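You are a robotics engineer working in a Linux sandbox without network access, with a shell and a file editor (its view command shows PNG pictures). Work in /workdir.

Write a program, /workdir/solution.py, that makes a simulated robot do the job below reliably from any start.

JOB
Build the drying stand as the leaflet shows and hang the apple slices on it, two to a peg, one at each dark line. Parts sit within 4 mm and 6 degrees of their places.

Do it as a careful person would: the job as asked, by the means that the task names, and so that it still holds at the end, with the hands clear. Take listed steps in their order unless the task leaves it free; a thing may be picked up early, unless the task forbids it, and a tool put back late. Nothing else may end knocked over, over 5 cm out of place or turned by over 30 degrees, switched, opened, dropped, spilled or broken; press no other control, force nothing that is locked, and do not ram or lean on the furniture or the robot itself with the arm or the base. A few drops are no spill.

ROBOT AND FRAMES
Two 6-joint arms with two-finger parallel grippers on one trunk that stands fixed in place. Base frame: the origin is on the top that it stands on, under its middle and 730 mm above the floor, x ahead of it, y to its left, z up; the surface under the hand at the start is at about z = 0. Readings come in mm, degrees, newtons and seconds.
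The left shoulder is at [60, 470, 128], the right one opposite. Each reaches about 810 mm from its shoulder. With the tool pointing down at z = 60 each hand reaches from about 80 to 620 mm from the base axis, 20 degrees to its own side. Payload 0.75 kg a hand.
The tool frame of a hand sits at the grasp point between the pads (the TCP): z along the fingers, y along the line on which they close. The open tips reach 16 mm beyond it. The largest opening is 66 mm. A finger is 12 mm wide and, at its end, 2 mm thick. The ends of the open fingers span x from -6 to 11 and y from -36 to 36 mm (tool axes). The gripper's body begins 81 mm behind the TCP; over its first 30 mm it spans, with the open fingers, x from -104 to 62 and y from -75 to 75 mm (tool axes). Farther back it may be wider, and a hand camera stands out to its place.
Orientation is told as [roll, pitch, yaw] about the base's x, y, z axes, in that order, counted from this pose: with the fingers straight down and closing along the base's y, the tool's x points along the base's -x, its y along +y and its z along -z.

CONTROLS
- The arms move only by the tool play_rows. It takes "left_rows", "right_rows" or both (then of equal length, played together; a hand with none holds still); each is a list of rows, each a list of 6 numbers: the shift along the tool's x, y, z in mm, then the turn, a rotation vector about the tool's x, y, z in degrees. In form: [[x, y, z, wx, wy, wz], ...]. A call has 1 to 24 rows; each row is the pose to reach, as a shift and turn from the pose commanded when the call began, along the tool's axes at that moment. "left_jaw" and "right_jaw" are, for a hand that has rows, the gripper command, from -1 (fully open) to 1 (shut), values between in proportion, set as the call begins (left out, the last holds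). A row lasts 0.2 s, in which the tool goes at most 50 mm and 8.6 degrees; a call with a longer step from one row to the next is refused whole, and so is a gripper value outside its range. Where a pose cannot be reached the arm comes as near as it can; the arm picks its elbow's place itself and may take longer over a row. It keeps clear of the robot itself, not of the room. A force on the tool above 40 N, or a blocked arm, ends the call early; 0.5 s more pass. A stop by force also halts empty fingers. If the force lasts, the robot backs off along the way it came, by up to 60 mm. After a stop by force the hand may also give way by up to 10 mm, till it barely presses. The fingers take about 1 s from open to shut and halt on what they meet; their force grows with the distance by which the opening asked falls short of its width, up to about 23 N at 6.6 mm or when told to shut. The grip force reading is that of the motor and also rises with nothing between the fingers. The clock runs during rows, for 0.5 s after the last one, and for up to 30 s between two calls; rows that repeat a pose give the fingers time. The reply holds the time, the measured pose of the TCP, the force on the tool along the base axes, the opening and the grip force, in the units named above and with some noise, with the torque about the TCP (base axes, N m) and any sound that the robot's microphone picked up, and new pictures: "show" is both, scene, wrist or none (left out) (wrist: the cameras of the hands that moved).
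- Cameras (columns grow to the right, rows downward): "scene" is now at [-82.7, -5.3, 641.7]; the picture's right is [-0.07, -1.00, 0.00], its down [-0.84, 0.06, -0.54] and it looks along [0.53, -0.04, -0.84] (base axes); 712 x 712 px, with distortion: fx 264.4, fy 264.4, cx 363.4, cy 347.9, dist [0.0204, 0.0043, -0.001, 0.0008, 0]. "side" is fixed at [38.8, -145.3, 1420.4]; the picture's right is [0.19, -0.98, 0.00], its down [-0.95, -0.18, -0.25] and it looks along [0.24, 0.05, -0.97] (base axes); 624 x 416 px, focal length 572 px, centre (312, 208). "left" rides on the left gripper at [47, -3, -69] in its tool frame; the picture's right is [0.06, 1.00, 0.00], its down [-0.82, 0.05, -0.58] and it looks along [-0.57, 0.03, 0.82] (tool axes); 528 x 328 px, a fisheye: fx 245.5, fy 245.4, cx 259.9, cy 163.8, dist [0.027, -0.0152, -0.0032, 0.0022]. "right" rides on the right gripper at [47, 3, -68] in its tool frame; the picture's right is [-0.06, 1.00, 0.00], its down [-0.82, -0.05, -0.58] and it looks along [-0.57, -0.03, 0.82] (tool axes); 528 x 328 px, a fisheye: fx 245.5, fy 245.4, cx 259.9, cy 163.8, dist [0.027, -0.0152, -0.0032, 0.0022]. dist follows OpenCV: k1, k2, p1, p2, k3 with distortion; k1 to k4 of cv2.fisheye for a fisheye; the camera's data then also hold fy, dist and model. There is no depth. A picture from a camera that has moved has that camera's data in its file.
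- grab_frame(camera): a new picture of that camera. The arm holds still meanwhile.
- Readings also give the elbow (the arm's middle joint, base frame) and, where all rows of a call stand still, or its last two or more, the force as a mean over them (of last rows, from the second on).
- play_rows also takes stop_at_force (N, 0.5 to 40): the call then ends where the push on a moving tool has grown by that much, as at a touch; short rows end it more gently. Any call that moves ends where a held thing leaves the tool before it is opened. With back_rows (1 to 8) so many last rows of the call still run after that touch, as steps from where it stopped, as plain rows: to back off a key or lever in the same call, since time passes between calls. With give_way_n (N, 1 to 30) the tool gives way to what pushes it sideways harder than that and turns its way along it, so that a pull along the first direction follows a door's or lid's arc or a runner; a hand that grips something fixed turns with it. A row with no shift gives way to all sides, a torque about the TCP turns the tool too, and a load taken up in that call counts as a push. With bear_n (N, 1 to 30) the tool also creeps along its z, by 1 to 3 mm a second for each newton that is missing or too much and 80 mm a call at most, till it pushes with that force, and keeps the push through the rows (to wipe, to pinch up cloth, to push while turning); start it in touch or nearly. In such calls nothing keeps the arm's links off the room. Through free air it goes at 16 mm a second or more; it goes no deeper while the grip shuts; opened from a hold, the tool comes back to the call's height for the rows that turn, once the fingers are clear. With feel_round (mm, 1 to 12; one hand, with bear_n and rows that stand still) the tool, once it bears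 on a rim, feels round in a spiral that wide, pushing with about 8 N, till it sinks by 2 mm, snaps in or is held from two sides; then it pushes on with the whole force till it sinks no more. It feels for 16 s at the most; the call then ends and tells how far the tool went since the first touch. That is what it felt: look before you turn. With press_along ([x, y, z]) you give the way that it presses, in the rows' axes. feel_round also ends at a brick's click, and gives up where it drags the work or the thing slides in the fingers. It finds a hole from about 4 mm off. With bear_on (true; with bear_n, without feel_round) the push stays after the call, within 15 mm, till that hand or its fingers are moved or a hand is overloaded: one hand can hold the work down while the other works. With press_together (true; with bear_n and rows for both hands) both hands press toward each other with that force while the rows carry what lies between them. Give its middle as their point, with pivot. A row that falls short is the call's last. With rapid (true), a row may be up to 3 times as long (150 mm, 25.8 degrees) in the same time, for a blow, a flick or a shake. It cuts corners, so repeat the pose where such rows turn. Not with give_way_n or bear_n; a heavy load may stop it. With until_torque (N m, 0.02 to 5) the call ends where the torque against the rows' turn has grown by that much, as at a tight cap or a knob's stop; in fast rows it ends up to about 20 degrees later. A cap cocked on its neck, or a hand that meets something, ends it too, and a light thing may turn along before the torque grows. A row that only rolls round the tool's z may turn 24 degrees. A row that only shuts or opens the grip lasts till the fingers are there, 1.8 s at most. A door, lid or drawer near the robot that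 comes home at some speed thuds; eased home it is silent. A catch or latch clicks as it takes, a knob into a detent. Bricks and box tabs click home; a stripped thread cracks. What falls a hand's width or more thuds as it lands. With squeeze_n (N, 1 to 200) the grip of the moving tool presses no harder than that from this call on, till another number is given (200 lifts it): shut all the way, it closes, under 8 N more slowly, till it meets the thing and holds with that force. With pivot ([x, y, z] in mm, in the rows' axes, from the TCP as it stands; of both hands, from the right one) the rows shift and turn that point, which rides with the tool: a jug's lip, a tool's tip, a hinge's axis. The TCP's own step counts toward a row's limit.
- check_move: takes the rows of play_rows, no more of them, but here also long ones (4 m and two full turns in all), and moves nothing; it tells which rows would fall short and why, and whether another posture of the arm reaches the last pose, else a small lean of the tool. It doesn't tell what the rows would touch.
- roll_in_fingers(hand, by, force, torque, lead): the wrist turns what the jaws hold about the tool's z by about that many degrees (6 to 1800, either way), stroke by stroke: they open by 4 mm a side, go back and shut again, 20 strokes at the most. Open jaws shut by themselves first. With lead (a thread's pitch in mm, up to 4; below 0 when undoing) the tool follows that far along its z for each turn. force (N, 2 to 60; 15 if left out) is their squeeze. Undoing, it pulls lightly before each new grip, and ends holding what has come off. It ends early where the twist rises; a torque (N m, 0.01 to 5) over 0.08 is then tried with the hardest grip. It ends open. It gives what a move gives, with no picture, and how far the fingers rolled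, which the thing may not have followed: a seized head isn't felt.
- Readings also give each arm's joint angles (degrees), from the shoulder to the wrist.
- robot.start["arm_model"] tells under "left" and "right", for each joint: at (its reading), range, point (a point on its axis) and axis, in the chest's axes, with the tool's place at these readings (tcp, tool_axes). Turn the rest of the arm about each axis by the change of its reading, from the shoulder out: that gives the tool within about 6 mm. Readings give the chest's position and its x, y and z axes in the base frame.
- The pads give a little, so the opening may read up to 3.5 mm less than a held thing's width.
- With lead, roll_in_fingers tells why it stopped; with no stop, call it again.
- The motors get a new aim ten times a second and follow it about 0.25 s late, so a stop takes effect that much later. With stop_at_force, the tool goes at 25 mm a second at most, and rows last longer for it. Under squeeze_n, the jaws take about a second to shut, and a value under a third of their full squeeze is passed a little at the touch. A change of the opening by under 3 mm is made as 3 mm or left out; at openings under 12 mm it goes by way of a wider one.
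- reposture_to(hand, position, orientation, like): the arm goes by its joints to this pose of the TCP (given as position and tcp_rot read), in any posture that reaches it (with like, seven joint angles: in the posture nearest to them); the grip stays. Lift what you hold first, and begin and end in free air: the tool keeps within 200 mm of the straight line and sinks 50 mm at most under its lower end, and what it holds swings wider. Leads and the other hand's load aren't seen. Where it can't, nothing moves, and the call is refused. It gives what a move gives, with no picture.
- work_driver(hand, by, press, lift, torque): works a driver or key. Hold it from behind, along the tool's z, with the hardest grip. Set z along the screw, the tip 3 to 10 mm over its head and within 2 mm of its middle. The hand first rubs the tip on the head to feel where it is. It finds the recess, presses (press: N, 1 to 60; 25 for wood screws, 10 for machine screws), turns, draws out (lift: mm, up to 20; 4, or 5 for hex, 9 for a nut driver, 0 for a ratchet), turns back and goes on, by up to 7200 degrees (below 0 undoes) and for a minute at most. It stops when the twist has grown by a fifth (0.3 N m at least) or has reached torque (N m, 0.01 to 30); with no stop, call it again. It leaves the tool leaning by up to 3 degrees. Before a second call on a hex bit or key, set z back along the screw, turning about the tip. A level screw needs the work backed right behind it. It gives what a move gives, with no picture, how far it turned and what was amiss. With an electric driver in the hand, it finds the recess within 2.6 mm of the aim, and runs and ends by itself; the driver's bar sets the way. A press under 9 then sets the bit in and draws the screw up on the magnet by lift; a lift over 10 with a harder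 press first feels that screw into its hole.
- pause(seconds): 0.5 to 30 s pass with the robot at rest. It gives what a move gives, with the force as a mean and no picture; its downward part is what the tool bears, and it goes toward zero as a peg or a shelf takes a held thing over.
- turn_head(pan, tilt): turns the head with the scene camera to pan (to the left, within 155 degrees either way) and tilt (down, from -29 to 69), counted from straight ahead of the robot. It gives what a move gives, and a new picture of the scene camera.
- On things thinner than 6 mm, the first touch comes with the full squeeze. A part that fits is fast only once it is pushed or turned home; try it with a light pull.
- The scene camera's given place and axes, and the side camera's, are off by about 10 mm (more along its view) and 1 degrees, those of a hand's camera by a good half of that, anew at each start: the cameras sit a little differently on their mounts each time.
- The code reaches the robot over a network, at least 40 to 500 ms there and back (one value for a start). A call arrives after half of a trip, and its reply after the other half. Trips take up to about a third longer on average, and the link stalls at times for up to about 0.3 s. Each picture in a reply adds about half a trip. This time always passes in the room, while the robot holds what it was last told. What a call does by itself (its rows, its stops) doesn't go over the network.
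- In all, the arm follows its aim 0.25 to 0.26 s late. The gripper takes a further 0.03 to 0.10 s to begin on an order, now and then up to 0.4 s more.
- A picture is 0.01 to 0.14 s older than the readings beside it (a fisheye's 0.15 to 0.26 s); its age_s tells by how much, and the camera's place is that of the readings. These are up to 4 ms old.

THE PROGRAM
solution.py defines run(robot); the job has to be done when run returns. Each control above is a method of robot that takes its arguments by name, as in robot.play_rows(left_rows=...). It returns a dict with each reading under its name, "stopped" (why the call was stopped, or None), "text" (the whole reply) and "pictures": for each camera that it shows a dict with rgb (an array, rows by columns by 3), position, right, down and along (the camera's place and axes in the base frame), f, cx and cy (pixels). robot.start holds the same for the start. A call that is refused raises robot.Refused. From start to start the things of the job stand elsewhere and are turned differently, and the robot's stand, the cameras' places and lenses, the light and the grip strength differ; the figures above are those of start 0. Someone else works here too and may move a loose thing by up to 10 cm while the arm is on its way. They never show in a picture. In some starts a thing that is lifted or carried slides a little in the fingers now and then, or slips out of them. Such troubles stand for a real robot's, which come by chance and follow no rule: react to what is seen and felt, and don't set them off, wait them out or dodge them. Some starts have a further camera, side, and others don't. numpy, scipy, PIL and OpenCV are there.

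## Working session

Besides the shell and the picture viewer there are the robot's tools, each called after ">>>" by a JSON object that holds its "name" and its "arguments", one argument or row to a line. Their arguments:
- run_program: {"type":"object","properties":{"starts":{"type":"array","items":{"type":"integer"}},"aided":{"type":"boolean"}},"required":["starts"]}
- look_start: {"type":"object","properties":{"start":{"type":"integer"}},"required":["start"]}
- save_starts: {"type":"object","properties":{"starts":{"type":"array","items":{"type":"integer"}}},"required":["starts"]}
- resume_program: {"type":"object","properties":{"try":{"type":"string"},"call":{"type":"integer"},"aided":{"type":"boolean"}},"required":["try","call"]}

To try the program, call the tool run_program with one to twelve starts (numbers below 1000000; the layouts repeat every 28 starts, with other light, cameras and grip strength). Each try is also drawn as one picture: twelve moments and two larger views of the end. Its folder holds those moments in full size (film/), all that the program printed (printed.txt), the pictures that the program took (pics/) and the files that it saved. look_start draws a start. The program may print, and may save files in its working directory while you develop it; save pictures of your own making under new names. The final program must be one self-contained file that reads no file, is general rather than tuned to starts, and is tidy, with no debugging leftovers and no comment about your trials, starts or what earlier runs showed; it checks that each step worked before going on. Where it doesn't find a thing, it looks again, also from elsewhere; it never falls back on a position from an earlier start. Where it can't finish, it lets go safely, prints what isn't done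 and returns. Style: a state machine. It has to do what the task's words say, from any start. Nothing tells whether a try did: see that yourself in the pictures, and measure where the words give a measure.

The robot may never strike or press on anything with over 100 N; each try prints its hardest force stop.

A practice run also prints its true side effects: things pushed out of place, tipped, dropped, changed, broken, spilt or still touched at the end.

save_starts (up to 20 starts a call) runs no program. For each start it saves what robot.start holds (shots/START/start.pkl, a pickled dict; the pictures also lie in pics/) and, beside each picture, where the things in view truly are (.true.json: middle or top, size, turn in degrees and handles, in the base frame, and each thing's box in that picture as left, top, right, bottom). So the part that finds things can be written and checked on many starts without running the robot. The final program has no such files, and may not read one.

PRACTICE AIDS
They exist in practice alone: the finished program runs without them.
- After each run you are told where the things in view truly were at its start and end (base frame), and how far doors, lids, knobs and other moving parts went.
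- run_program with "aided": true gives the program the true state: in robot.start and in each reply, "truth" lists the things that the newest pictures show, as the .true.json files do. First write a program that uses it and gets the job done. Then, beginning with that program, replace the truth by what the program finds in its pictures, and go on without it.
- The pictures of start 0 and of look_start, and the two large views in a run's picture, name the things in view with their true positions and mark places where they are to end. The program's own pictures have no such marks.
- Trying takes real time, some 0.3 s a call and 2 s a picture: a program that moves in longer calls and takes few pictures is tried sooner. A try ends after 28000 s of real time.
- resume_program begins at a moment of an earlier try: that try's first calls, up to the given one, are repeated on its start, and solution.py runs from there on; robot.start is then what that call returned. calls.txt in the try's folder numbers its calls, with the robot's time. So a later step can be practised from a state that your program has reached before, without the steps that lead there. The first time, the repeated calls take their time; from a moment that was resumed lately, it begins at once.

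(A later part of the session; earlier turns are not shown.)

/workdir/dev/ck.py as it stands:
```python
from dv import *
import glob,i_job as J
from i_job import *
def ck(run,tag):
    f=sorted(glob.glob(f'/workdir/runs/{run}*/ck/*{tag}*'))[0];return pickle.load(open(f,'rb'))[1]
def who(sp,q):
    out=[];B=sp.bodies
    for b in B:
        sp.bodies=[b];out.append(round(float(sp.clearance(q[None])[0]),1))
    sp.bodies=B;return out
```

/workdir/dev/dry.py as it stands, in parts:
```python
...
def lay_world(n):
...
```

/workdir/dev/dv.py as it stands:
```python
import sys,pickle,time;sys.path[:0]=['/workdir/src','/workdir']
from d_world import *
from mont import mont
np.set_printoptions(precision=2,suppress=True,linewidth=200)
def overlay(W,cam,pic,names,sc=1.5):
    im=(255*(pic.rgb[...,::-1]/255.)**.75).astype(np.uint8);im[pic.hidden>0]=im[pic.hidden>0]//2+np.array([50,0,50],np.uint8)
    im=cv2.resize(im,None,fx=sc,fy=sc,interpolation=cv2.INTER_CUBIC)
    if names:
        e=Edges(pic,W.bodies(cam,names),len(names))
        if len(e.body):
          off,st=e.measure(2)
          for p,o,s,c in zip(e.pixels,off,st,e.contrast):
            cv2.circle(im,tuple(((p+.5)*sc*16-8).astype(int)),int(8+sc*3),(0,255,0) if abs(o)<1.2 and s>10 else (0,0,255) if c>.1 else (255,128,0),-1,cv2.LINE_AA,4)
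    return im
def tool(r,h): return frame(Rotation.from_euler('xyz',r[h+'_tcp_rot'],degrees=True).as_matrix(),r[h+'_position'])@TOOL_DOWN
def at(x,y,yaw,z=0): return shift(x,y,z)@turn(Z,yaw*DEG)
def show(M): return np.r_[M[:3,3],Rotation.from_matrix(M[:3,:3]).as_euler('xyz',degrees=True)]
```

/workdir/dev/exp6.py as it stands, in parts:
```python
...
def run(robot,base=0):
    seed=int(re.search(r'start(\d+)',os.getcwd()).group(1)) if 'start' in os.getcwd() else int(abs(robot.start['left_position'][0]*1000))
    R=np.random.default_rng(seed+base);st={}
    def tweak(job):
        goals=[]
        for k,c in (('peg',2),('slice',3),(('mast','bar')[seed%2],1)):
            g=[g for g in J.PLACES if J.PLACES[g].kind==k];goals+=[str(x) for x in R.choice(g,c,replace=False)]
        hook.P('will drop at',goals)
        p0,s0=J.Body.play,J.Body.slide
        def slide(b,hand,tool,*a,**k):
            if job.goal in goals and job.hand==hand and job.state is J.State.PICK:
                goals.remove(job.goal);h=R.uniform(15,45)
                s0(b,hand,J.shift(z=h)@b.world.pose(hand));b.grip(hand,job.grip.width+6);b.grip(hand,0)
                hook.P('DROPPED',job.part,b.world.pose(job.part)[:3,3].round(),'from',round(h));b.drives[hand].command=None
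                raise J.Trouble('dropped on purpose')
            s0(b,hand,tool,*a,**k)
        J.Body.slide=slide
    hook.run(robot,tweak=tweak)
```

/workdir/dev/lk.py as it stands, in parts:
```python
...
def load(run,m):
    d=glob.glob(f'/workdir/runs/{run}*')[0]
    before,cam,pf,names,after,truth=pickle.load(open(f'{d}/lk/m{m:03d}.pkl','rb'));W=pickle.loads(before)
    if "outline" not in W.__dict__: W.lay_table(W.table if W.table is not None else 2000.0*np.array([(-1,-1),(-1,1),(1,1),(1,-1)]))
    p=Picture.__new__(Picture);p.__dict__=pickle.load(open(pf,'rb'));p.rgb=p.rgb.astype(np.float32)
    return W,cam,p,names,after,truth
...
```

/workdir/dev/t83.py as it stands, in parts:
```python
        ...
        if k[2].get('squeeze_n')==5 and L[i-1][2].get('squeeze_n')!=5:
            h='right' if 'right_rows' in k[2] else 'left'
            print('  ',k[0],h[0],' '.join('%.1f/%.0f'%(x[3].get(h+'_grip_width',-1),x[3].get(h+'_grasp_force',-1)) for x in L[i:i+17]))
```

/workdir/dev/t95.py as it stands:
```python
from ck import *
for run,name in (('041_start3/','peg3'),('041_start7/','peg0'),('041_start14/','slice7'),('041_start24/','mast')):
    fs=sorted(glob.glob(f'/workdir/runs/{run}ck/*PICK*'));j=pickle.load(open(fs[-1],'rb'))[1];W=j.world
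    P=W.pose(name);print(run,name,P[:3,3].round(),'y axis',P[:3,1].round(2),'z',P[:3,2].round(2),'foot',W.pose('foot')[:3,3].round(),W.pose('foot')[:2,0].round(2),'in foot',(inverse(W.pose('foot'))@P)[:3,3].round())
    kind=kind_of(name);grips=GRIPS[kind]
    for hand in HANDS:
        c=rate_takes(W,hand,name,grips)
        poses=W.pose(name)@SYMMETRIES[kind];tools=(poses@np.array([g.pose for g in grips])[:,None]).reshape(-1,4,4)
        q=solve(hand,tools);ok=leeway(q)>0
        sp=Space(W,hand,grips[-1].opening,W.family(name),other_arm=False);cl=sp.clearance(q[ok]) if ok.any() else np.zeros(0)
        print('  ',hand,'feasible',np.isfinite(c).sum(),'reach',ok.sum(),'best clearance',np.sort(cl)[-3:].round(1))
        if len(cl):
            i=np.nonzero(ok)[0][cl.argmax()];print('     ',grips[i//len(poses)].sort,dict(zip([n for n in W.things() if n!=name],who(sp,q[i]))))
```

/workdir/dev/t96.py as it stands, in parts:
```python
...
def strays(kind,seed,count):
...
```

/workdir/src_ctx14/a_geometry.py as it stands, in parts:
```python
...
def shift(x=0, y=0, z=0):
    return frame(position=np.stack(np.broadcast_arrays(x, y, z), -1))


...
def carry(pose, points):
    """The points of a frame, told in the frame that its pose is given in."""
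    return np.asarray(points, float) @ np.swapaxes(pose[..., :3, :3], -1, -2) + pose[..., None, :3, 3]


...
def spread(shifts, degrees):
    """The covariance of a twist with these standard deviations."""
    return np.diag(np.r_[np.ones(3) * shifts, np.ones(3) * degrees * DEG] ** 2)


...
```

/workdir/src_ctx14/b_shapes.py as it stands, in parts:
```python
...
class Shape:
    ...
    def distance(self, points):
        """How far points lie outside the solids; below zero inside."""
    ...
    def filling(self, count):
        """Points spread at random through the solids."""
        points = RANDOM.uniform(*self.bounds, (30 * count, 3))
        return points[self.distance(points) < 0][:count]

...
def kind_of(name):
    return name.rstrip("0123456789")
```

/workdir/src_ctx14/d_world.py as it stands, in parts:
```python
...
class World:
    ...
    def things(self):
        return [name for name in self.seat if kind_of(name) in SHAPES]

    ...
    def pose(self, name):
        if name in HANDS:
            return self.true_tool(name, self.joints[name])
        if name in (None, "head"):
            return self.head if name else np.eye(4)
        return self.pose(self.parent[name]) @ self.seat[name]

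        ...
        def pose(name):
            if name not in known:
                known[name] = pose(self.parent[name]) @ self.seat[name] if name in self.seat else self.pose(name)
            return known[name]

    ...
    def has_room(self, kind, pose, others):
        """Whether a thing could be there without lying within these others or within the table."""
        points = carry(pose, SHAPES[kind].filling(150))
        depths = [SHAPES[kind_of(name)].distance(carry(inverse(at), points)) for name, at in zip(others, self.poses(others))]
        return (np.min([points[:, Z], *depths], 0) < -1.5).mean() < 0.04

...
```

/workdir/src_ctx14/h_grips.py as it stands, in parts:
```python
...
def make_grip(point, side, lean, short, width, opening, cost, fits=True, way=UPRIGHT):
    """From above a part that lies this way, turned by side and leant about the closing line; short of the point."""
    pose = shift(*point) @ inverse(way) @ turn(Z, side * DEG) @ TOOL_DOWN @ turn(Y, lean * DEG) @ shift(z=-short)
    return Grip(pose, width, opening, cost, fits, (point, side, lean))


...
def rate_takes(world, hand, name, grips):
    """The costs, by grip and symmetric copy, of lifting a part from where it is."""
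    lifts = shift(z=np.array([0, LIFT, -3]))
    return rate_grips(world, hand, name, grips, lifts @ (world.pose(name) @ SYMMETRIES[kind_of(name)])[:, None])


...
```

>>> {"name": "run_program", "arguments": {
  "starts": [1,4,6,8,11,12,16,19]
}}

```text
start 1: the program ran to its end; ended at 607 s after 170 calls; force stops 0; side effects: none; picture: runs/042_start1/film.png
truly, at the start (base frame, mm): drying stand foot middle [461.0, -122.0, 29.0], turned -97.0 degrees; forked mast middle [141.0, 21.0, 73.0], turned 158.0 degrees; cross bar middle [267.0, -101.0, 15.0], turned 112.0 degrees; drying peg middle [445.0, 216.0, 27.0], turned -116.0 degrees; cored apple slice middle [299.0, -366.0, 38.0], turned -102.0 degrees; cored apple slice middle [283.0, -444.0, 38.0], turned -102.0 degrees; drying peg middle [426.0, 177.0, 27.0], turned -116.0 degrees; cored apple slice middle [342.0, -375.0, 38.0], turned -102.0 degrees; cored apple slice middle [326.0, -453.0, 38.0], turned -102.0 degrees; drying peg middle [408.0, 140.0, 27.0], turned -116.0 degrees; cored apple slice middle [385.0, -384.0, 38.0], turned -102.0 degrees; cored apple slice middle [369.0, -462.0, 38.0], turned -102.0 degrees; drying peg middle [390.0, 103.0, 27.0], turned -116.0 degrees; cored apple slice middle [428.0, -393.0, 38.0], turned -102.0 degrees; cored apple slice middle [412.0, -471.0, 38.0], turned -102.0 degrees; peg rest middle [408.0, 163.0, 14.0], turned -116.0 degrees
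truly, at the end (base frame, mm): drying stand foot middle [461.0, -122.0, 29.0], turned -97.0 degrees; forked mast middle [50.0, 54.0, 12.0], turned 150.0 degrees; cross bar middle [267.0, -101.0, 15.0], turned 112.0 degrees; drying peg middle [445.0, 216.0, 27.0], turned -116.0 degrees; cored apple slice middle [299.0, -366.0, 38.0], turned -102.0 degrees; cored apple slice middle [283.0, -444.0, 38.0], turned -102.0 degrees; drying peg middle [426.0, 177.0, 27.0], turned -116.0 degrees; cored apple slice middle [342.0, -375.0, 38.0], turned -102.0 degrees; cored apple slice middle [326.0, -453.0, 38.0], turned -102.0 degrees; drying peg middle [408.0, 140.0, 27.0], turned -116.0 degrees; cored apple slice middle [385.0, -384.0, 38.0], turned -102.0 degrees; cored apple slice middle [369.0, -462.0, 38.0], turned -102.0 degrees; drying peg middle [390.0, 103.0, 27.0], turned -116.0 degrees; cored apple slice middle [428.0, -393.0, 38.0], turned -102.0 degrees; cored apple slice middle [412.0, -471.0, 38.0], turned -102.0 degrees; slice rack middle [355.0, -418.0, 12.0], turned -102.0 degrees
undone ['socket', 'fork', 'hole 1', 'hole 2', 'hole 3', 'hole 4', 'inner line of peg 3', 'inner line of peg 1', 'inner line of peg 4', 'inner line of peg 2', 'outer line of peg 3', 'outer line of peg 1', 'outer line of peg 4', 'outer line of peg 2'] end DONE 0 calls 170 real 726

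start 4: the program ran to its end; ended at 1645 s after 758 calls; force stops 0; side effects: none; picture: runs/042_start4/film.png
truly, at the start (base frame, mm): drying stand foot middle [467.0, -132.0, 29.0], turned -2.0 degrees; forked mast middle [226.0, 223.0, 73.0], turned -19.0 degrees; cross bar middle [159.0, -98.0, 15.0], turned 71.0 degrees; drying peg middle [321.0, 165.0, 27.0], turned -86.0 degrees; cored apple slice middle [358.0, -296.0, 38.0], turned -94.0 degrees; cored apple slice middle [353.0, -376.0, 38.0], turned -94.0 degrees; drying peg middle [323.0, 122.0, 27.0], turned -86.0 degrees; cored apple slice middle [402.0, -299.0, 38.0], turned -94.0 degrees; cored apple slice middle [397.0, -379.0, 38.0], turned -94.0 degrees; drying peg middle [326.0, 81.0, 27.0], turned -86.0 degrees; cored apple slice middle [446.0, -302.0, 38.0], turned -94.0 degrees; cored apple slice middle [441.0, -382.0, 38.0], turned -94.0 degrees; drying peg middle [329.0, 39.0, 27.0], turned -86.0 degrees; cored apple slice middle [490.0, -305.0, 38.0], turned -94.0 degrees; cored apple slice middle [485.0, -385.0, 38.0], turned -94.0 degrees; peg rest middle [315.0, 101.0, 14.0], turned -86.0 degrees
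truly, at the end (base frame, mm): drying stand foot middle [467.0, -132.0, 29.0], turned -2.0 degrees; forked mast middle [469.0, -78.0, 97.0], turned 178.0 degrees; cross bar middle [469.0, -80.0, 155.0], turned 178.0 degrees; drying peg middle [340.0, -132.0, 148.0], turned -8.0 degrees; cored apple slice middle [591.0, -132.0, 143.0], turned -8.0 degrees; cored apple slice middle [424.0, -125.0, 143.0], turned -5.0 degrees; drying peg middle [423.0, -136.0, 148.0], turned -2.0 degrees; cored apple slice middle [510.0, -129.0, 143.0], turned -10.0 degrees; cored apple slice middle [340.0, -123.0, 143.0], turned 178.0 degrees; drying peg middle [510.0, -139.0, 148.0], turned -8.0 degrees; cored apple slice middle [591.0, -177.0, 138.0], turned -7.0 degrees; cored apple slice middle [422.0, -173.0, 138.0], turned -2.0 degrees; drying peg middle [592.0, -142.0, 148.0], turned 27.0 degrees; cored apple slice middle [506.0, -174.0, 138.0], turned 177.0 degrees; cored apple slice middle [338.0, -169.0, 138.0], turned 178.0 degrees; slice rack middle [421.0, -341.0, 12.0], turned -94.0 degrees
undone [] end DONE 14 calls 758 real 1497

start 6: the program ran to its end; ended at 1639 s after 764 calls; force stops 0; side effects: none; picture: runs/042_start6/film.png
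truly, at the start (base frame, mm): drying stand foot middle [444.0, -126.0, 29.0], turned -84.0 degrees; forked mast middle [198.0, -37.0, 73.0], turned 137.0 degrees; cross bar middle [276.0, -271.0, 15.0], turned 85.0 degrees; drying peg middle [424.0, 249.0, 27.0], turned -105.0 degrees; cored apple slice middle [441.0, -377.0, 38.0], turned -100.0 degrees; cored apple slice middle [428.0, -456.0, 38.0], turned -100.0 degrees; drying peg middle [412.0, 206.0, 27.0], turned -105.0 degrees; cored apple slice middle [485.0, -384.0, 38.0], turned -100.0 degrees; cored apple slice middle [471.0, -463.0, 38.0], turned -100.0 degrees; drying peg middle [402.0, 167.0, 27.0], turned -105.0 degrees; cored apple slice middle [528.0, -392.0, 38.0], turned -100.0 degrees; cored apple slice middle [515.0, -470.0, 38.0], turned -100.0 degrees; drying peg middle [391.0, 127.0, 27.0], turned -105.0 degrees; cored apple slice middle [572.0, -399.0, 38.0], turned -100.0 degrees; cored apple slice middle [558.0, -478.0, 38.0], turned -100.0 degrees; peg rest middle [398.0, 190.0, 14.0], turned -105.0 degrees
truly, at the end (base frame, mm): drying stand foot middle [444.0, -126.0, 29.0], turned -84.0 degrees; forked mast middle [497.0, -121.0, 97.0], turned 96.0 degrees; cross bar middle [496.0, -122.0, 155.0], turned -84.0 degrees; drying peg middle [451.0, -251.0, 148.0], turned 91.0 degrees; cored apple slice middle [435.0, -2.0, 143.0], turned 106.0 degrees; cored apple slice middle [451.0, -172.0, 143.0], turned 101.0 degrees; drying peg middle [443.0, -173.0, 148.0], turned 87.0 degrees; cored apple slice middle [444.0, -84.0, 143.0], turned 104.0 degrees; cored apple slice middle [460.0, -251.0, 143.0], turned 98.0 degrees; drying peg middle [435.0, -84.0, 148.0], turned -92.0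 degrees; cored apple slice middle [390.0, -7.0, 138.0], turned -82.0 degrees; cored apple slice middle [406.0, -177.0, 138.0], turned -85.0 degrees; drying peg middle [426.0, -3.0, 148.0], turned -88.0 degrees; cored apple slice middle [400.0, -88.0, 138.0], turned 104.0 degrees; cored apple slice middle [416.0, -255.0, 138.0], turned 97.0 degrees; slice rack middle [498.0, -427.0, 12.0], turned -99.0 degrees
undone [] end DONE 14 calls 764 real 1550

start 8: the program ran to its end; ended at 1670 s after 784 calls; force stops 0; side effects: none; picture: runs/042_start8/film.png
truly, at the start (base frame, mm): drying stand foot middle [533.0, -207.0, 29.0], turned -167.0 degrees; forked mast middle [202.0, -94.0, 73.0], turned 135.0 degrees; cross bar middle [298.0, -125.0, 15.0], turned -93.0 degrees; drying peg middle [397.0, 257.0, 27.0], turned -94.0 degrees; cored apple slice middle [260.0, -440.0, 38.0], turned -73.0 degrees; cored apple slice middle [284.0, -517.0, 38.0], turned -73.0 degrees; drying peg middle [394.0, 213.0, 27.0], turned -94.0 degrees; cored apple slice middle [302.0, -427.0, 38.0], turned -73.0 degrees; cored apple slice middle [326.0, -504.0, 38.0], turned -73.0 degrees; drying peg middle [391.0, 173.0, 27.0], turned -94.0 degrees; cored apple slice middle [344.0, -415.0, 38.0], turned -73.0 degrees; cored apple slice middle [368.0, -491.0, 38.0], turned -73.0 degrees; drying peg middle [388.0, 131.0, 27.0], turned -94.0 degrees; cored apple slice middle [387.0, -402.0, 38.0], turned -73.0 degrees; cored apple slice middle [410.0, -478.0, 38.0], turned -73.0 degrees; peg rest middle [383.0, 194.0, 14.0], turned -94.0 degrees
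truly, at the end (base frame, mm): drying stand foot middle [533.0, -207.0, 29.0], turned -167.0 degrees; forked mast middle [545.0, -259.0, 97.0], turned -167.0 degrees; cross bar middle [545.0, -258.0, 155.0], turned -167.0 degrees; drying peg middle [410.0, -230.0, 148.0], turned 14.0 degrees; cored apple slice middle [490.0, -220.0, 143.0], turned 37.0 degrees; cored apple slice middle [656.0, -182.0, 143.0], turned 35.0 degrees; drying peg middle [487.0, -212.0, 148.0], turned 12.0 degrees; cored apple slice middle [413.0, -239.0, 143.0], turned -166.0 degrees; cored apple slice middle [576.0, -201.0, 143.0], turned 20.0 degrees; drying peg middle [574.0, -192.0, 148.0], turned 16.0 degrees; cored apple slice middle [478.0, -178.0, 138.0], turned 15.0 degrees; cored apple slice middle [645.0, -138.0, 138.0], turned 29.0 degrees; drying peg middle [653.0, -174.0, 148.0], turned 18.0 degrees; cored apple slice middle [403.0, -193.0, 138.0], turned 19.0 degrees; cored apple slice middle [564.0, -157.0, 138.0], turned 20.0 degrees; slice rack middle [335.0, -459.0, 12.0], turned -73.0 degrees
undone [] end DONE 14 calls 784 real 1563

start 11: the program ran to its end; ended at 1780 s after 720 calls; force stops 0; side effects: none; picture: runs/042_start11/film.png
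truly, at the start (base frame, mm): drying stand foot middle [423.0, -174.0, 29.0], turned 179.0 degrees; forked mast middle [172.0, 107.0, 73.0], turned -65.0 degrees; cross bar middle [112.0, -122.0, 15.0], turned -87.0 degrees; drying peg middle [325.0, 192.0, 27.0], turned -89.0 degrees; cored apple slice middle [214.0, -331.0, 38.0], turned -90.0 degrees; cored apple slice middle [215.0, -411.0, 38.0], turned -90.0 degrees; drying peg middle [326.0, 148.0, 27.0], turned -89.0 degrees; cored apple slice middle [258.0, -331.0, 38.0], turned -90.0 degrees; cored apple slice middle [259.0, -411.0, 38.0], turned -90.0 degrees; drying peg middle [327.0, 108.0, 27.0], turned -89.0 degrees; cored apple slice middle [302.0, -330.0, 38.0], turned -90.0 degrees; cored apple slice middle [303.0, -410.0, 38.0], turned -90.0 degrees; drying peg middle [328.0, 66.0, 27.0], turned -89.0 degrees; cored apple slice middle [346.0, -330.0, 38.0], turned -90.0 degrees; cored apple slice middle [347.0, -410.0, 38.0], turned -90.0 degrees; peg rest middle [317.0, 128.0, 14.0], turned -89.0 degrees
truly, at the end (base frame, mm): drying stand foot middle [423.0, -174.0, 29.0], turned 179.0 degrees; forked mast middle [421.0, -228.0, 97.0], turned 179.0 degrees; cross bar middle [421.0, -226.0, 155.0], turned -1.0 degrees; drying peg middle [296.0, -166.0, 148.0], turned -175.0 degrees; cored apple slice middle [295.0, -175.0, 143.0], turned -178.0 degrees; cored apple slice middle [378.0, -177.0, 143.0], turned -4.0 degrees; drying peg middle [379.0, -168.0, 148.0], turned -179.0 degrees; cored apple slice middle [468.0, -181.0, 143.0], turned 4.0 degrees; cored apple slice middle [545.0, -181.0, 143.0], turned 2.0 degrees; drying peg middle [469.0, -170.0, 148.0], turned 179.0 degrees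; cored apple slice middle [544.0, -134.0, 138.0], turned 7.0 degrees; cored apple slice middle [382.0, -133.0, 138.0], turned 178.0 degrees; drying peg middle [546.0, -172.0, 148.0], turned 32.0 degrees; cored apple slice middle [470.0, -133.0, 138.0], turned 180.0 degrees; cored apple slice middle [295.0, -131.0, 138.0], turned 2.0 degrees; slice rack middle [280.0, -371.0, 12.0], turned -90.0 degrees
undone [] end DONE 14 calls 720 real 1621

start 12: the program ran to its end; ended at 1867 s after 835 calls; force stops 0; side effects: none; picture: runs/042_start12/film.png
truly, at the start (base frame, mm): drying stand foot middle [315.0, -176.0, 29.0], turned -88.0 degrees; forked mast middle [129.0, -4.0, 73.0], turned 40.0 degrees; cross bar middle [46.0, -124.0, 15.0], turned -164.0 degrees; drying peg middle [366.0, 171.0, 27.0], turned -96.0 degrees; cored apple slice middle [232.0, -400.0, 38.0], turned -105.0 degrees; cored apple slice middle [212.0, -477.0, 38.0], turned -105.0 degrees; drying peg middle [361.0, 127.0, 27.0], turned -96.0 degrees; cored apple slice middle [275.0, -411.0, 38.0], turned -105.0 degrees; cored apple slice middle [254.0, -488.0, 38.0], turned -105.0 degrees; drying peg middle [357.0, 87.0, 27.0], turned -96.0 degrees; cored apple slice middle [317.0, -423.0, 38.0], turned -105.0 degrees; cored apple slice middle [296.0, -500.0, 38.0], turned -105.0 degrees; drying peg middle [353.0, 45.0, 27.0], turned -96.0 degrees; cored apple slice middle [360.0, -434.0, 38.0], turned -105.0 degrees; cored apple slice middle [339.0, -511.0, 38.0], turned -105.0 degrees; peg rest middle [349.0, 108.0, 14.0], turned -96.0 degrees
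truly, at the end (base frame, mm): drying stand foot middle [315.0, -176.0, 29.0], turned -88.0 degrees; forked mast middle [368.0, -174.0, 97.0], turned 92.0 degrees; cross bar middle [366.0, -175.0, 155.0], turned -88.0 degrees; drying peg middle [314.0, -301.0, 148.0], turned 93.0 degrees; cored apple slice middle [313.0, -52.0, 143.0], turned 99.0 degrees; cored apple slice middle [320.0, -221.0, 143.0], turned 89.0 degrees; drying peg middle [311.0, -220.0, 148.0], turned -94.0 degrees; cored apple slice middle [317.0, -133.0, 143.0], turned 94.0 degrees; cored apple slice middle [323.0, -301.0, 143.0], turned 91.0 degrees; drying peg middle [308.0, -132.0, 148.0], turned -116.0 degrees; cored apple slice middle [267.0, -57.0, 138.0], turned 95.0 degrees; cored apple slice middle [275.0, -219.0, 138.0], turned 91.0 degrees; drying peg middle [305.0, -53.0, 148.0], turned -91.0 degrees; cored apple slice middle [270.0, -133.0, 138.0], turned -80.0 degrees; cored apple slice middle [277.0, -302.0, 138.0], turned -90.0 degrees; slice rack middle [285.0, -456.0, 12.0], turned -105.0 degrees
undone [] end DONE 14 calls 835 real 1789

start 16: the program ran to its end; ended at 1718 s after 758 calls; force stops 0; side effects: none; picture: runs/042_start16/film.png
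truly, at the start (base frame, mm): drying stand foot middle [342.0, -53.0, 29.0], turned 0.0 degrees; forked mast middle [53.0, 269.0, 73.0], turned 83.0 degrees; cross bar middle [-6.0, 131.0, 15.0], turned 161.0 degrees; drying peg middle [233.0, 361.0, 27.0], turned -114.0 degrees; cored apple slice middle [155.0, -229.0, 38.0], turned -99.0 degrees; cored apple slice middle [143.0, -308.0, 38.0], turned -99.0 degrees; drying peg middle [215.0, 321.0, 27.0], turned -114.0 degrees; cored apple slice middle [199.0, -236.0, 38.0], turned -99.0 degrees; cored apple slice middle [187.0, -315.0, 38.0], turned -99.0 degrees; drying peg middle [199.0, 284.0, 27.0], turned -114.0 degrees; cored apple slice middle [242.0, -243.0, 38.0], turned -99.0 degrees; cored apple slice middle [230.0, -322.0, 38.0], turned -99.0 degrees; drying peg middle [182.0, 246.0, 27.0], turned -114.0 degrees; cored apple slice middle [286.0, -249.0, 38.0], turned -99.0 degrees; cored apple slice middle [274.0, -328.0, 38.0], turned -99.0 degrees; leaflet middle [484.0, 383.0, 133.0], turned -97.0 degrees
truly, at the end (base frame, mm): drying stand foot middle [342.0, -53.0, 29.0], turned 0.0 degrees; forked mast middle [342.0, 1.0, 97.0], turned 180.0 degrees; cross bar middle [342.0, -1.0, 155.0], turned 180.0 degrees; drying peg middle [216.0, -58.0, 148.0], turned -5.0 degrees; cored apple slice middle [297.0, -95.0, 138.0], turned -180.0 degrees; cored apple slice middle [296.0, -47.0, 143.0], turned 179.0 degrees; drying peg middle [297.0, -59.0, 148.0], turned -1.0 degrees; cored apple slice middle [467.0, -93.0, 138.0], turned -6.0 degrees; cored apple slice middle [468.0, -51.0, 143.0], turned 172.0 degrees; drying peg middle [388.0, -58.0, 148.0], turned 177.0 degrees; cored apple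 slice middle [216.0, -94.0, 138.0], turned -2.0 degrees; cored apple slice middle [216.0, -48.0, 143.0], turned 0.0 degrees; drying peg middle [467.0, -59.0, 148.0], turned 179.0 degrees; cored apple slice middle [389.0, -96.0, 138.0], turned -179.0 degrees; cored apple slice middle [389.0, -50.0, 143.0], turned -5.0 degrees; leaflet middle [484.0, 383.0, 133.0], turned -97.0 degrees
undone [] end DONE 14 calls 758 real 1616

start 19: the program ran to its end; ended at 1552 s after 735 calls; force stops 0; side effects: none; picture: runs/042_start19/film.png
truly, at the start (base frame, mm): drying stand foot middle [528.0, -124.0, 29.0], turned -2.0 degrees; forked mast middle [347.0, 283.0, 73.0], turned -116.0 degrees; cross bar middle [187.0, -255.0, 15.0], turned 121.0 degrees; drying peg middle [382.0, 152.0, 27.0], turned -122.0 degrees; cored apple slice middle [411.0, -302.0, 38.0], turned -85.0 degrees; cored apple slice middle [418.0, -382.0, 38.0], turned -85.0 degrees; drying peg middle [359.0, 115.0, 27.0], turned -122.0 degrees; cored apple slice middle [455.0, -299.0, 38.0], turned -85.0 degrees; cored apple slice middle [462.0, -378.0, 38.0], turned -85.0 degrees; drying peg middle [337.0, 81.0, 27.0], turned -122.0 degrees; cored apple slice middle [498.0, -295.0, 38.0], turned -85.0 degrees; cored apple slice middle [505.0, -374.0, 38.0], turned -85.0 degrees; drying peg middle [315.0, 46.0, 27.0], turned -122.0 degrees; cored apple slice middle [542.0, -291.0, 38.0], turned -85.0 degrees; cored apple slice middle [549.0, -371.0, 38.0], turned -85.0 degrees; peg rest middle [340.0, 104.0, 14.0], turned -122.0 degrees
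truly, at the end (base frame, mm): drying stand foot middle [528.0, -124.0, 29.0], turned -2.0 degrees; forked mast middle [530.0, -70.0, 97.0], turned 177.0 degrees; cross bar middle [530.0, -72.0, 155.0], turned 177.0 degrees; drying peg middle [402.0, -123.0, 148.0], turned 173.0 degrees; cored apple slice middle [654.0, -125.0, 143.0], turned 172.0 degrees; cored apple slice middle [484.0, -117.0, 143.0], turned -8.0 degrees; drying peg middle [483.0, -127.0, 148.0], turned -172.0 degrees; cored apple slice middle [574.0, -122.0, 143.0], turned 173.0 degrees; cored apple slice middle [401.0, -115.0, 143.0], turned -5.0 degrees; drying peg middle [573.0, -131.0, 148.0], turned -11.0 degrees; cored apple slice middle [652.0, -172.0, 138.0], turned 171.0 degrees; cored apple slice middle [483.0, -165.0, 138.0], turned 179.0 degrees; drying peg middle [652.0, -134.0, 148.0], turned -178.0 degrees; cored apple slice middle [571.0, -169.0, 138.0], turned 176.0 degrees; cored apple slice middle [400.0, -161.0, 138.0], turned -6.0 degrees; slice rack middle [478.0, -337.0, 12.0], turned -85.0 degrees
undone [] end DONE 14 calls 735 real 1448
```

```bash
cd /workdir; for s in 1 4 6 8 11 12 16 19; do echo "== $s"; grep -E "Trouble|DROP" runs/042_start$s/log.txt | grep -v "on purpose" | cut -c1-90 | uniq -c| head -24; done; cd dev; sed -i "s/for run,name in .*/for run,name in eval(sys.argv[1]):/" t95.py; python t95.py "(('042_start1/','mast'),)"
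```

```text
== 1
      1 Trouble in PICK: the right arm was stopped: stopped in row 9 (right hand): the held thing 
     10 Trouble in PICK: no hand can bring a mast to the socket
== 4
      1 DROPPED mast [224. 221.  34.] from 33
      1 DROPPED peg3 [373.  41.  56.] from 26
      1 Trouble in PICK: the peg3 is not where it should be
      1 DROPPED peg2 [370.  85.  71.] from 39
      1 DROPPED slice7 [ 356. -298.   61.] from 20
      1 DROPPED slice1 [ 438. -385.   81.] from 41
      1 DROPPED slice5 [ 446. -305.   72.] from 31
== 6
      1 DROPPED mast [202. -40.  45.] from 45
      1 DROPPED peg2 [446. 154.  62.] from 34
      1 DROPPED peg1 [460. 190.  68.] from 35
      1 DROPPED slice5 [ 476. -467.   66.] from 25
      1 DROPPED slice1 [ 488. -389.   72.] from 35
      1 DROPPED slice7 [ 562. -481.   56.] from 19
== 8
      1 DROPPED mast [201. -90.  41.] from 41
      1 DROPPED peg2 [434. 175.  58.] from 27
      1 DROPPED peg1 [436. 220.  59.] from 28
      1 DROPPED slice5 [ 330. -500.   67.] from 26
      1 DROPPED slice2 [ 348. -409.   58.] from 18
      1 DROPPED slice6 [ 371. -487.   67.] from 29
== 11
      1 DROPPED bar [ 112. -120.   37.] from 19
      1 DROPPED peg3 [371.  67.  69.] from 43
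      1 DROPPED peg0 [370. 194.  46.] from 17
      1 DROPPED slice3 [ 211. -411.   57.] from 19
      1 DROPPED slice6 [ 257. -328.   85.] from 43
      1 DROPPED slice0 [ 346. -410.   74.] from 34
== 12
      1 DROPPED mast [127.  -2.  25.] from 25
      1 DROPPED peg2 [401.  82.  50.] from 22
      1 DROPPED peg0 [409. 165.  65.] from 35
      1 DROPPED slice0 [ 232. -401.   59.] from 18
      1 DROPPED slice6 [ 293. -501.   80.] from 42
      1 DROPPED slice2 [ 317. -425.   81.] from 41
      1 Trouble in BRING: the right arm was stopped: stopped in row 9 (right hand): the held thing
      1 Trouble in SEEK: the slice3 is nowhere to be seen
== 16
      1 DROPPED mast [ 50. 276.  34.] from 34
      1 Trouble in PICK: the left arm finds no free way
      1 DROPPED peg2 [238. 271.  45.] from 16
      1 DROPPED peg1 [253. 311.  68.] from 41
      1 DROPPED slice4 [ 137. -300.   80.] from 41
      1 DROPPED slice6 [ 225. -314.   56.] from 16
      1 DROPPED slice3 [ 283. -244.   79.] from 39
== 19
      1 DROPPED bar [ 183. -256.   40.] from 24
      1 DROPPED peg3 [348.  26.  64.] from 37
      1 DROPPED peg1 [394.  99.  73.] from 38
      1 DROPPED slice3 [ 419. -380.   71.] from 31
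      1 DROPPED slice5 [ 498. -290.   64.] from 24
      1 DROPPED slice4 [ 540. -287.   81.] from 42
042_start1/ mast [114.  15.  12.] y axis [-0.46 -0.89  0.01] z [-0.89  0.46 -0.  ] foot [ 463. -126.    0.] [-0.12 -0.99] in foot [-100. -363.   11.]
   right feasible 0 reach 24 best clearance [-49.5 -46.  -46. ]
      ((0, 0, 70), 0, -90) {'leaflet': 4.0, 'foot': 4.0, 'slice0': 4.0, 'slice1': 4.0, 'slice2': 4.0, 'slice3': 4.0, 'slice4': 4.0, 'slice5': 4.0, 'slice6': 4.0, 'slice7': 4.0, 'rack': 4.0, 'peg0': 4.0, 'peg1': 4.0, 'peg2': 4.0, 'peg3': 4.0, 'rest': 4.0, 'bar': 4.0}
   left feasible 0 reach 31 best clearance [-38.4 -37.6 -30.3]
      ((0, 0, 95), 0, 45) {'leaflet': 1.6, 'foot': 1.6, 'slice0': 1.6, 'slice1': 1.6, 'slice2': 1.6, 'slice3': 1.6, 'slice4': 1.6, 'slice5': 1.6, 'slice6': 1.6, 'slice7': 1.6, 'rack': 1.6, 'peg0': 1.6, 'peg1': 1.6, 'peg2': 1.6, 'peg3': 1.6, 'rest': 1.6, 'bar': 1.6}
```

```bash
cd /workdir; n=$(grep -n "Trouble in BRING" runs/042_start12/log.txt | cut -d: -f1); sed -n "$((n-6)),\$p" runs/042_start12/log.txt | grep -E "^==|Trouble|seated" | head -24; cd dev; cat > /tmp/t.py <<'E'
from ck import *
import re
for run in ('042_start12','042_start1'):
    log=pickle.load(open(f'/workdir/runs/{run}/calls.pkl','rb'))
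    for i,(n,name,k,r) in enumerate(log):
        if r.get('stopped'):
            h='right' if 'right_rows' in k else 'left'
            print(run,n,r['stopped'][:70],'from',log[i-1][3].get(h+'_position'),'to',r[h+'_position'],len(k[h+'_rows']),r['text'][-200:].replace('\n','|'))
for f in sorted(glob.glob('/workdir/runs/042_start12/ck/*PICK*'))[-4:]:
    j=pickle.load(open(f,'rb'))[1];print(f[-25:],j.goal,{n:j.world.pose(n)[:3,3].round() for n in j.world.things() if j.world.parent[n] is None and kind_of(n)=='slice'})
E
PYTHONPATH=. python /tmp/t.py
```

```text
== c702 t1500 real1455 DECIDE slice3 outer line of peg 2 right
== c702 t1500 real1456 BRING slice3 outer line of peg 2 right
Trouble in BRING: the right arm was stopped: stopped in row 9 (right hand): the held thing left the tool; the commanded pose is now the measured one
== c705 t1515 real1472 RECOVER slice3 outer line of peg 2 right
== c713 t1530 real1479 SURVEY slice3 outer line of peg 2 None
== c714 t1530 real1481 CHOOSE slice3 outer line of peg 2 None
== c714 t1530 real1481 SEEK slice3 outer line of peg 2 None
Trouble in SEEK: the slice3 is nowhere to be seen
== c750 t1667 real1618 RECOVER slice3 outer line of peg 2 None
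== c757 t1691 real1632 SURVEY slice3 outer line of peg 2 None
== c758 t1691 real1633 CHOOSE slice3 outer line of peg 2 None
== c758 t1691 real1633 SEEK slice3 outer line of peg 2 None
== c774 t1744 real1686 CHOOSE slice3 outer line of peg 2 None
== c774 t1744 real1686 PICK slice3 outer line of peg 2 None
== c786 t1773 real1705 DECIDE slice3 outer line of peg 2 right
== c786 t1773 real1705 HAND_OVER slice3 outer line of peg 2 right
== c804 t1809 real1738 DECIDE slice3 outer line of peg 2 left
== c804 t1809 real1738 BRING slice3 outer line of peg 2 left
== c807 t1817 real1748 LINE_UP slice3 outer line of peg 2 left
== c813 t1824 real1755 THREAD slice3 outer line of peg 2 left
== c823 t1837 real1769 RELEASE slice3 outer line of peg 2 left
seated [-0.  -2.5 -0.  -1.8 -0.  -1. ]
== c828 t1846 real1778 CHOOSE slice3 outer line of peg 2 None
== c828 t1846 real1778 INSPECT slice3 outer line of peg 2 NoneTraceback (most recent call last):
  File "/tmp/t.py", line 1, in <module>
    from ck import *
  File "/workdir/dev/ck.py", line 1, in <module>
    from dv import *
  File "/workdir/dev/dv.py", line 2, in <module>
    from d_world import *
  File "/workdir/src/d_world.py", line 1, in <module>
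    from c_vision import *
  File "/workdir/src/c_vision.py", line 1, in <module>
    from b_shapes import *
  File "/workdir/src/b_shapes.py", line 1, in <module>
    from a_geometry import *
  File "/workdir/src/a_geometry.py", line 12, in <module>
    import cv2
ModuleNotFoundError: No module named 'cv2'
```

```bash
cd /workdir/dev; cp /tmp/t.py t97.py; python t97.py
```

```text
042_start12 705 stopped in row 9 (right hand): the held thing left the tool; the comma from [193.0, -153.5, 211.2] to [160.3, -143.5, 167.9] 15 xes: [[1.0, 0.0, 0.0], [0.0, 1.0, 0.0], [0.0, 0.0, 1.0]]|head pan, tilt: [0.0, 63.0]|heard: thud|stopped in row 9 (right hand): the held thing left the tool; the commanded pose is now the measured one
042_start1 33 stopped in row 9 (right hand): the held thing left the tool; the comma from [154.9, 21.2, 139.7] to [155.1, 20.7, 186.2] 9 8.1]|chest axes: [[1.0, 0.0, 0.0], [0.0, 1.0, 0.0], [0.0, 0.0, 1.0]]|head pan, tilt: [0.0, 62.9]|stopped in row 9 (right hand): the held thing left the tool; the commanded pose is now the measured one
2/ck/0625_PICK_1342.7.pkl outer line of peg 1 {'slice2': array([ 314., -425.,   38.])}
2/ck/0659_PICK_1426.0.pkl outer line of peg 4 {}
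2/ck/0690_PICK_1480.3.pkl outer line of peg 2 {}
2/ck/0774_PICK_1744.4.pkl outer line of peg 2 {'slice3': array([ 148., -194.,    3.])}
```

```bash
cd /workdir; a=$(grep -n "== c714 .*SEEK" runs/042_start12/log.txt | cut -d: -f1); b=$(grep -n "== c774 .*PICK" runs/042_start12/log.txt | cut -d: -f1); sed -n "$a,${b}p" runs/042_start12/log.txt | awk '/ m /{ if ($4!="") s=s" "substr($4,4); next} {if (s!="") print "  ident:"s; s=""; print}' | grep -v " moved " | grep -v -E "rack:|rest:| [rl] $" | cut -c1-260; cd dev; cat > t98.py <<'E'
from ck import *
for f in sorted(glob.glob('/workdir/runs/042_start12/ck/07*SEEK*')):
    j=pickle.load(open(f,'rb'))[1];print(f[-25:],j.lost,j.world.pose(j.lost[0])[:3,3].round())
E
python t98.py
```

```text
== c714 t1530 real1481 SEEK slice3 outer line of peg 2 None
   m741 c719 r foot:1.00 p3:1.00 s2:1.00
   m745 c722 r foot:1.00 bar:0.95 p0:0.86 s5:0.95 s7:0.93 p1:0.91 s4:0.88 s6:0.79 p3:0.98 s2:0.97
   m748 c724 r foot:1.00 bar:0.86 p0:0.88 s5:0.95 s7:0.90 s4:0.96 s6:0.93 p2:0.95 s1:1.00 p3:0.83 s0:0.85 s2:0.92
  ident: 0.46 0.01 0.09 0.46 0.01 0.07 0.10 0.03 0.04 0.10 0.03 0.04 0.00 0.01 0.02 0.02 0.01 0.04 0.02 0.00 0.00 0.02 0.00 0.00 0.49 0.09 0.00 0.49 0.08 0.00 0.45 0.00 0.00 0.45 0.01 0.00
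   m787 c727 r foot:1.00 p0:0.91 s5:1.00 s7:0.94 p1:0.99 s6:0.77
   m790 c730 r foot:1.00 bar:1.00 p0:0.97 s5:0.71 s7:0.92 s6:1.00 p2:0.91 s1:0.00 p3:0.95 s0:0.75 s2:0.81
   m793 c732 r foot:1.00 p2:0.97 s1:1.00 p3:0.77 s0:1.00 s2:0.89
  ident: 0.00 0.01 0.46 0.02 0.01 0.46 0.06 0.01 0.12 0.06 0.01 0.12 0.00 0.02 0.04 0.00 0.02 0.04 0.01 0.00 0.01 0.00 0.01 0.01 0.01 0.01 0.13 0.01 0.13 0.01 0.94 0.91 0.95 0.96 0.91 0.95
   m838 c734 r foot:0.98 mast:1.00 bar:0.83 p0:1.00 p1:1.00 s4:0.80 s6:0.60 p2:0.92 s1:0.88 p3:0.99 s0:0.86
   m841 c736 r foot:0.99 mast:0.98 bar:0.98 p1:0.96 s4:0.88 s6:0.80 p2:0.93 s1:0.82
   m844 c738 r foot:0.99 p0:0.96 s7:0.91 p1:0.83 s6:0.59 p2:0.96 s1:0.90 p3:0.80 s0:0.85 s2:0.83
  ident: 0.18 0.02 0.01 0.18 0.02 0.00 0.16 0.01 0.00 0.16 0.01 0.00 0.00 0.00 0.02 0.00 0.01 0.02 0.17 0.02 0.01 0.17 0.02 0.01 0.09 0.00 0.00 0.06 0.00 0.00 0.18 0.00 0.00 0.18 0.00 0.02
   m883 c740 r foot:0.97 mast:0.97 bar:0.72 p1:0.90 s4:0.93 s6:0.49 p2:0.97 s1:0.74 p3:1.00 s2:0.89
   m887 c742 r foot:0.98 p0:1.00 s5:0.79 s7:0.94 p1:0.94 s4:0.84 s6:0.85 p2:0.94 s1:1.00 p3:0.89 s0:0.82 s2:0.87
   m890 c744 r foot:0.91 bar:0.98 p0:0.91 s7:0.71 p1:0.89 s6:0.48 p2:0.94 s1:0.82 p3:0.80 s0:0.83 s2:0.77
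  ident: 0.23 0.06 0.02 0.23 0.06 0.02 0.23 0.11 0.02 0.26 0.11 0.02 0.18 0.05 0.02 0.18 0.07 0.02 0.12 0.01 0.00 0.12 0.00 0.00 0.00 0.03 0.00 0.00 0.03 0.00 0.19 0.00 0.00 0.18 0.00 0.00 0.22 0.04 0.00 0.25 0.04 0.00 0.36 0.01 0.00 0.35 0.01 0.02 0.00 0.00 0
   m959 c746 r foot:0.99 bar:0.95 p0:0.99 s5:0.86 p1:0.99 s4:0.86 s6:0.88 p2:0.97 s1:1.00 p3:0.91 s2:0.38
   m962 c748 r foot:1.00 mast:0.95 bar:0.99 s5:0.97 s7:0.86 p1:0.84 s4:0.80 s6:0.86 p2:0.85 p3:0.90 s0:0.82 s2:0.97
   m965 c750 r foot:1.00 p0:1.00 s7:0.95 p1:0.92 s6:0.60 p2:0.96 p3:0.90 s0:1.00 s2:0.94
  ident: 0.28 0.01 0.09 0.26 0.01 0.20 0.17 0.05 0.24 0.17 0.05 0.24 0.27 0.04 0.16 0.27 0.04 0.09 0.19 0.01 0.20 0.07 0.01 0.25 0.02 0.00 0.00 0.00 0.00 0.00
Trouble in SEEK: the slice3 is nowhere to be seen
== c750 t1667 real1618 RECOVER slice3 outer line of peg 2 None
== c757 t1691 real1632 SURVEY slice3 outer line of peg 2 None
   m996 c758 s foot:0.99 mast:1.00 bar:0.94 p0:0.95 s5:0.93 s7:0.96 p1:0.92 s4:0.90 s6:0.82 p2:0.76 s1:0.86 p3:0.83 s0:0.92 s2:0.69
== c758 t1691 real1633 CHOOSE slice3 outer line of peg 2 None
== c758 t1691 real1633 SEEK slice3 outer line of peg 2 None
   m1003 c762 r foot:1.00 p0:1.00 s7:1.00 p1:1.00 s6:0.91
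   m1006 c765 r foot:0.96 mast:0.89 bar:0.84 s5:0.93 p1:0.83 s4:0.88 s6:0.88 p2:0.96 s1:0.82 p3:0.89 s0:0.73 s2:0.96
   m1009 c767 r foot:0.97 mast:0.97 p1:0.95 s4:0.87 s6:0.83 s1:0.95 p3:0.64 s2:0.99
  ident: 0.42 0.06 0.05 0.41 0.06 0.05 0.17 0.04 0.05 0.17 0.05 0.05 0.54 0.00 0.00 0.54 0.00 0.00 0.10 0.02 0.00 0.10 0.02 0.00 0.01 0.00 0.01 0.01
   m1042 c769 r foot:1.00 p3:1.00
   m1045 c771 r foot:0.99 bar:0.91 p0:0.95 s5:0.90 s7:0.92 p1:0.89 s4:0.92 s6:0.86
   m1050 c774 r foot:1.00 bar:0.90 p1:0.84 s4:0.88 s6:0.83 p2:0.91 s1:0.84 s0:0.91
  ident: 0.97 0.97 0.90 0.97 0.97 0.90 0.44 0.01 0.05 0.44 0.01 0.05 0.57 0.00 0.04 0.58 0.00 0.05 0.45 0.00 0.45 0.00 0.39 0.05 0.33 0.04 0.00 0.03 0.00 0.03 0.01 0.00 0.05 0.04 0.00 0.04
== c774 t1744 real1686 CHOOSE slice3 outer line of peg 2 None
== c774 t1744 real1686 PICK slice3 outer line of peg 2 None
2/ck/0714_SEEK_1529.7.pkl ['slice3'] [ 156. -150.   38.]
2/ck/0758_SEEK_1691.4.pkl ['slice3'] [ 156. -150.   38.]
```

```bash
cd /workdir/dev; cat > t99.py <<'E'
from t96 import *
from ck import ck
import glob
kind=sys.argv[1]
C={'peg':[((y,side,lean,op),make_grip((0,y,0),side,lean,12+abs(lean)/15,11,op,0,False)) for y in (-5,-55,-103) for side in(-90,90) for lean in(-45,-22,0,22,45) for op in (22,)],
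 'mast':[((h,side,lean),make_grip((0,0,h),side,lean,8,w,w+18,3,False)) for h in(15,45,130) for side,w in((0,36),(90,24)) for lean in(-120,-90,-60,60,90,120)],
 'slice':[((side,lean,sh),make_grip((0,0,21.2),side,lean,sh,20,30,5,False,ON_SIDE)) for lean,sh in((-45,17),(-35,16),(-25,15),(-10,14),(0,14),(10,14),(25,15),(35,16),(45,17)) for side in (0,180)]}[kind]
def cases():
    for run,name in (('041_start3/','peg3'),('041_start7/','peg0'),('041_start14/','slice7'),('041_start24/','mast'),('042_start1/','mast')):
        if kind_of(name)==kind:
            yield run,pickle.load(open(sorted(glob.glob(f'/workdir/runs/{run}ck/*PICK*'))[-1],'rb'))[1].world,name
    if kind=='mast':
        rng=np.random.default_rng(0)
        for i in range(int(sys.argv[2])):
            W=lay_world(i%28);a=rng.uniform(0,360);way=LYING['mast'][rng.integers(1,3)]
            pose=at(*W.pose('mast')[:2,3],a)@way;pose=shift(*(pose[:3,2]*rng.uniform(70,110)))@pose
            if W.has_room('mast',pose,[m for m in W.things() if m!='mast']) and TRUNK_SHAPE.distance(carry(pose,SHAPES['mast'].filling(50))).min()>0:
                W.put('mast',None,pose,spread(1,1));yield i,W,'mast'
    else:
        for n,W,name,goal,filled in strays(kind,2,int(sys.argv[2])): yield n,W,name
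M=[];tot=0
for tag,W,name in cases():
    tot+=1
    if any(np.isfinite(rate_takes(W,h,name,GRIPS[kind]).min()) for h in HANDS): continue
    ok=np.any([np.isfinite(rate_takes(W,h,name,[g for _,g in C]).min(1)) for h in HANDS],0);M.append(ok)
    if isinstance(tag,str): print(tag,[k for (k,_),o in zip(C,ok) if o])
M=np.array(M);print(kind,'total',tot,'stuck',len(M),'freed',M.any(1).sum())
while M.any():
    i=M.sum(0).argmax();print(C[i][0],M[:,i].sum());M=M[~M[:,i]]
E
(timeout 560 python t99.py peg 150 > /tmp/p.txt 2>&1 &) ; timeout 280 python t99.py mast 200 > /tmp/m.txt 2>&1;  timeout 280 python t99.py slice 150 > /tmp/s.txt 2>&1; sleep 5; cat /tmp/p.txt /tmp/m.txt /tmp/s.txt
```

```text
041_start24/ []
042_start1/ [(15, 0, -120), (15, 0, 120), (45, 0, 120)]
mast total 138 stuck 12 freed 11
(15, 0, -120) 5
(15, 90, -120) 5
(15, 0, -60) 1
041_start14/ [(0, -10, 14)]
slice total 151 stuck 66 freed 31
(180, 45, 17) 27
(0, -25, 15) 2
(0, -45, 17) 1
(0, -10, 14) 1
```

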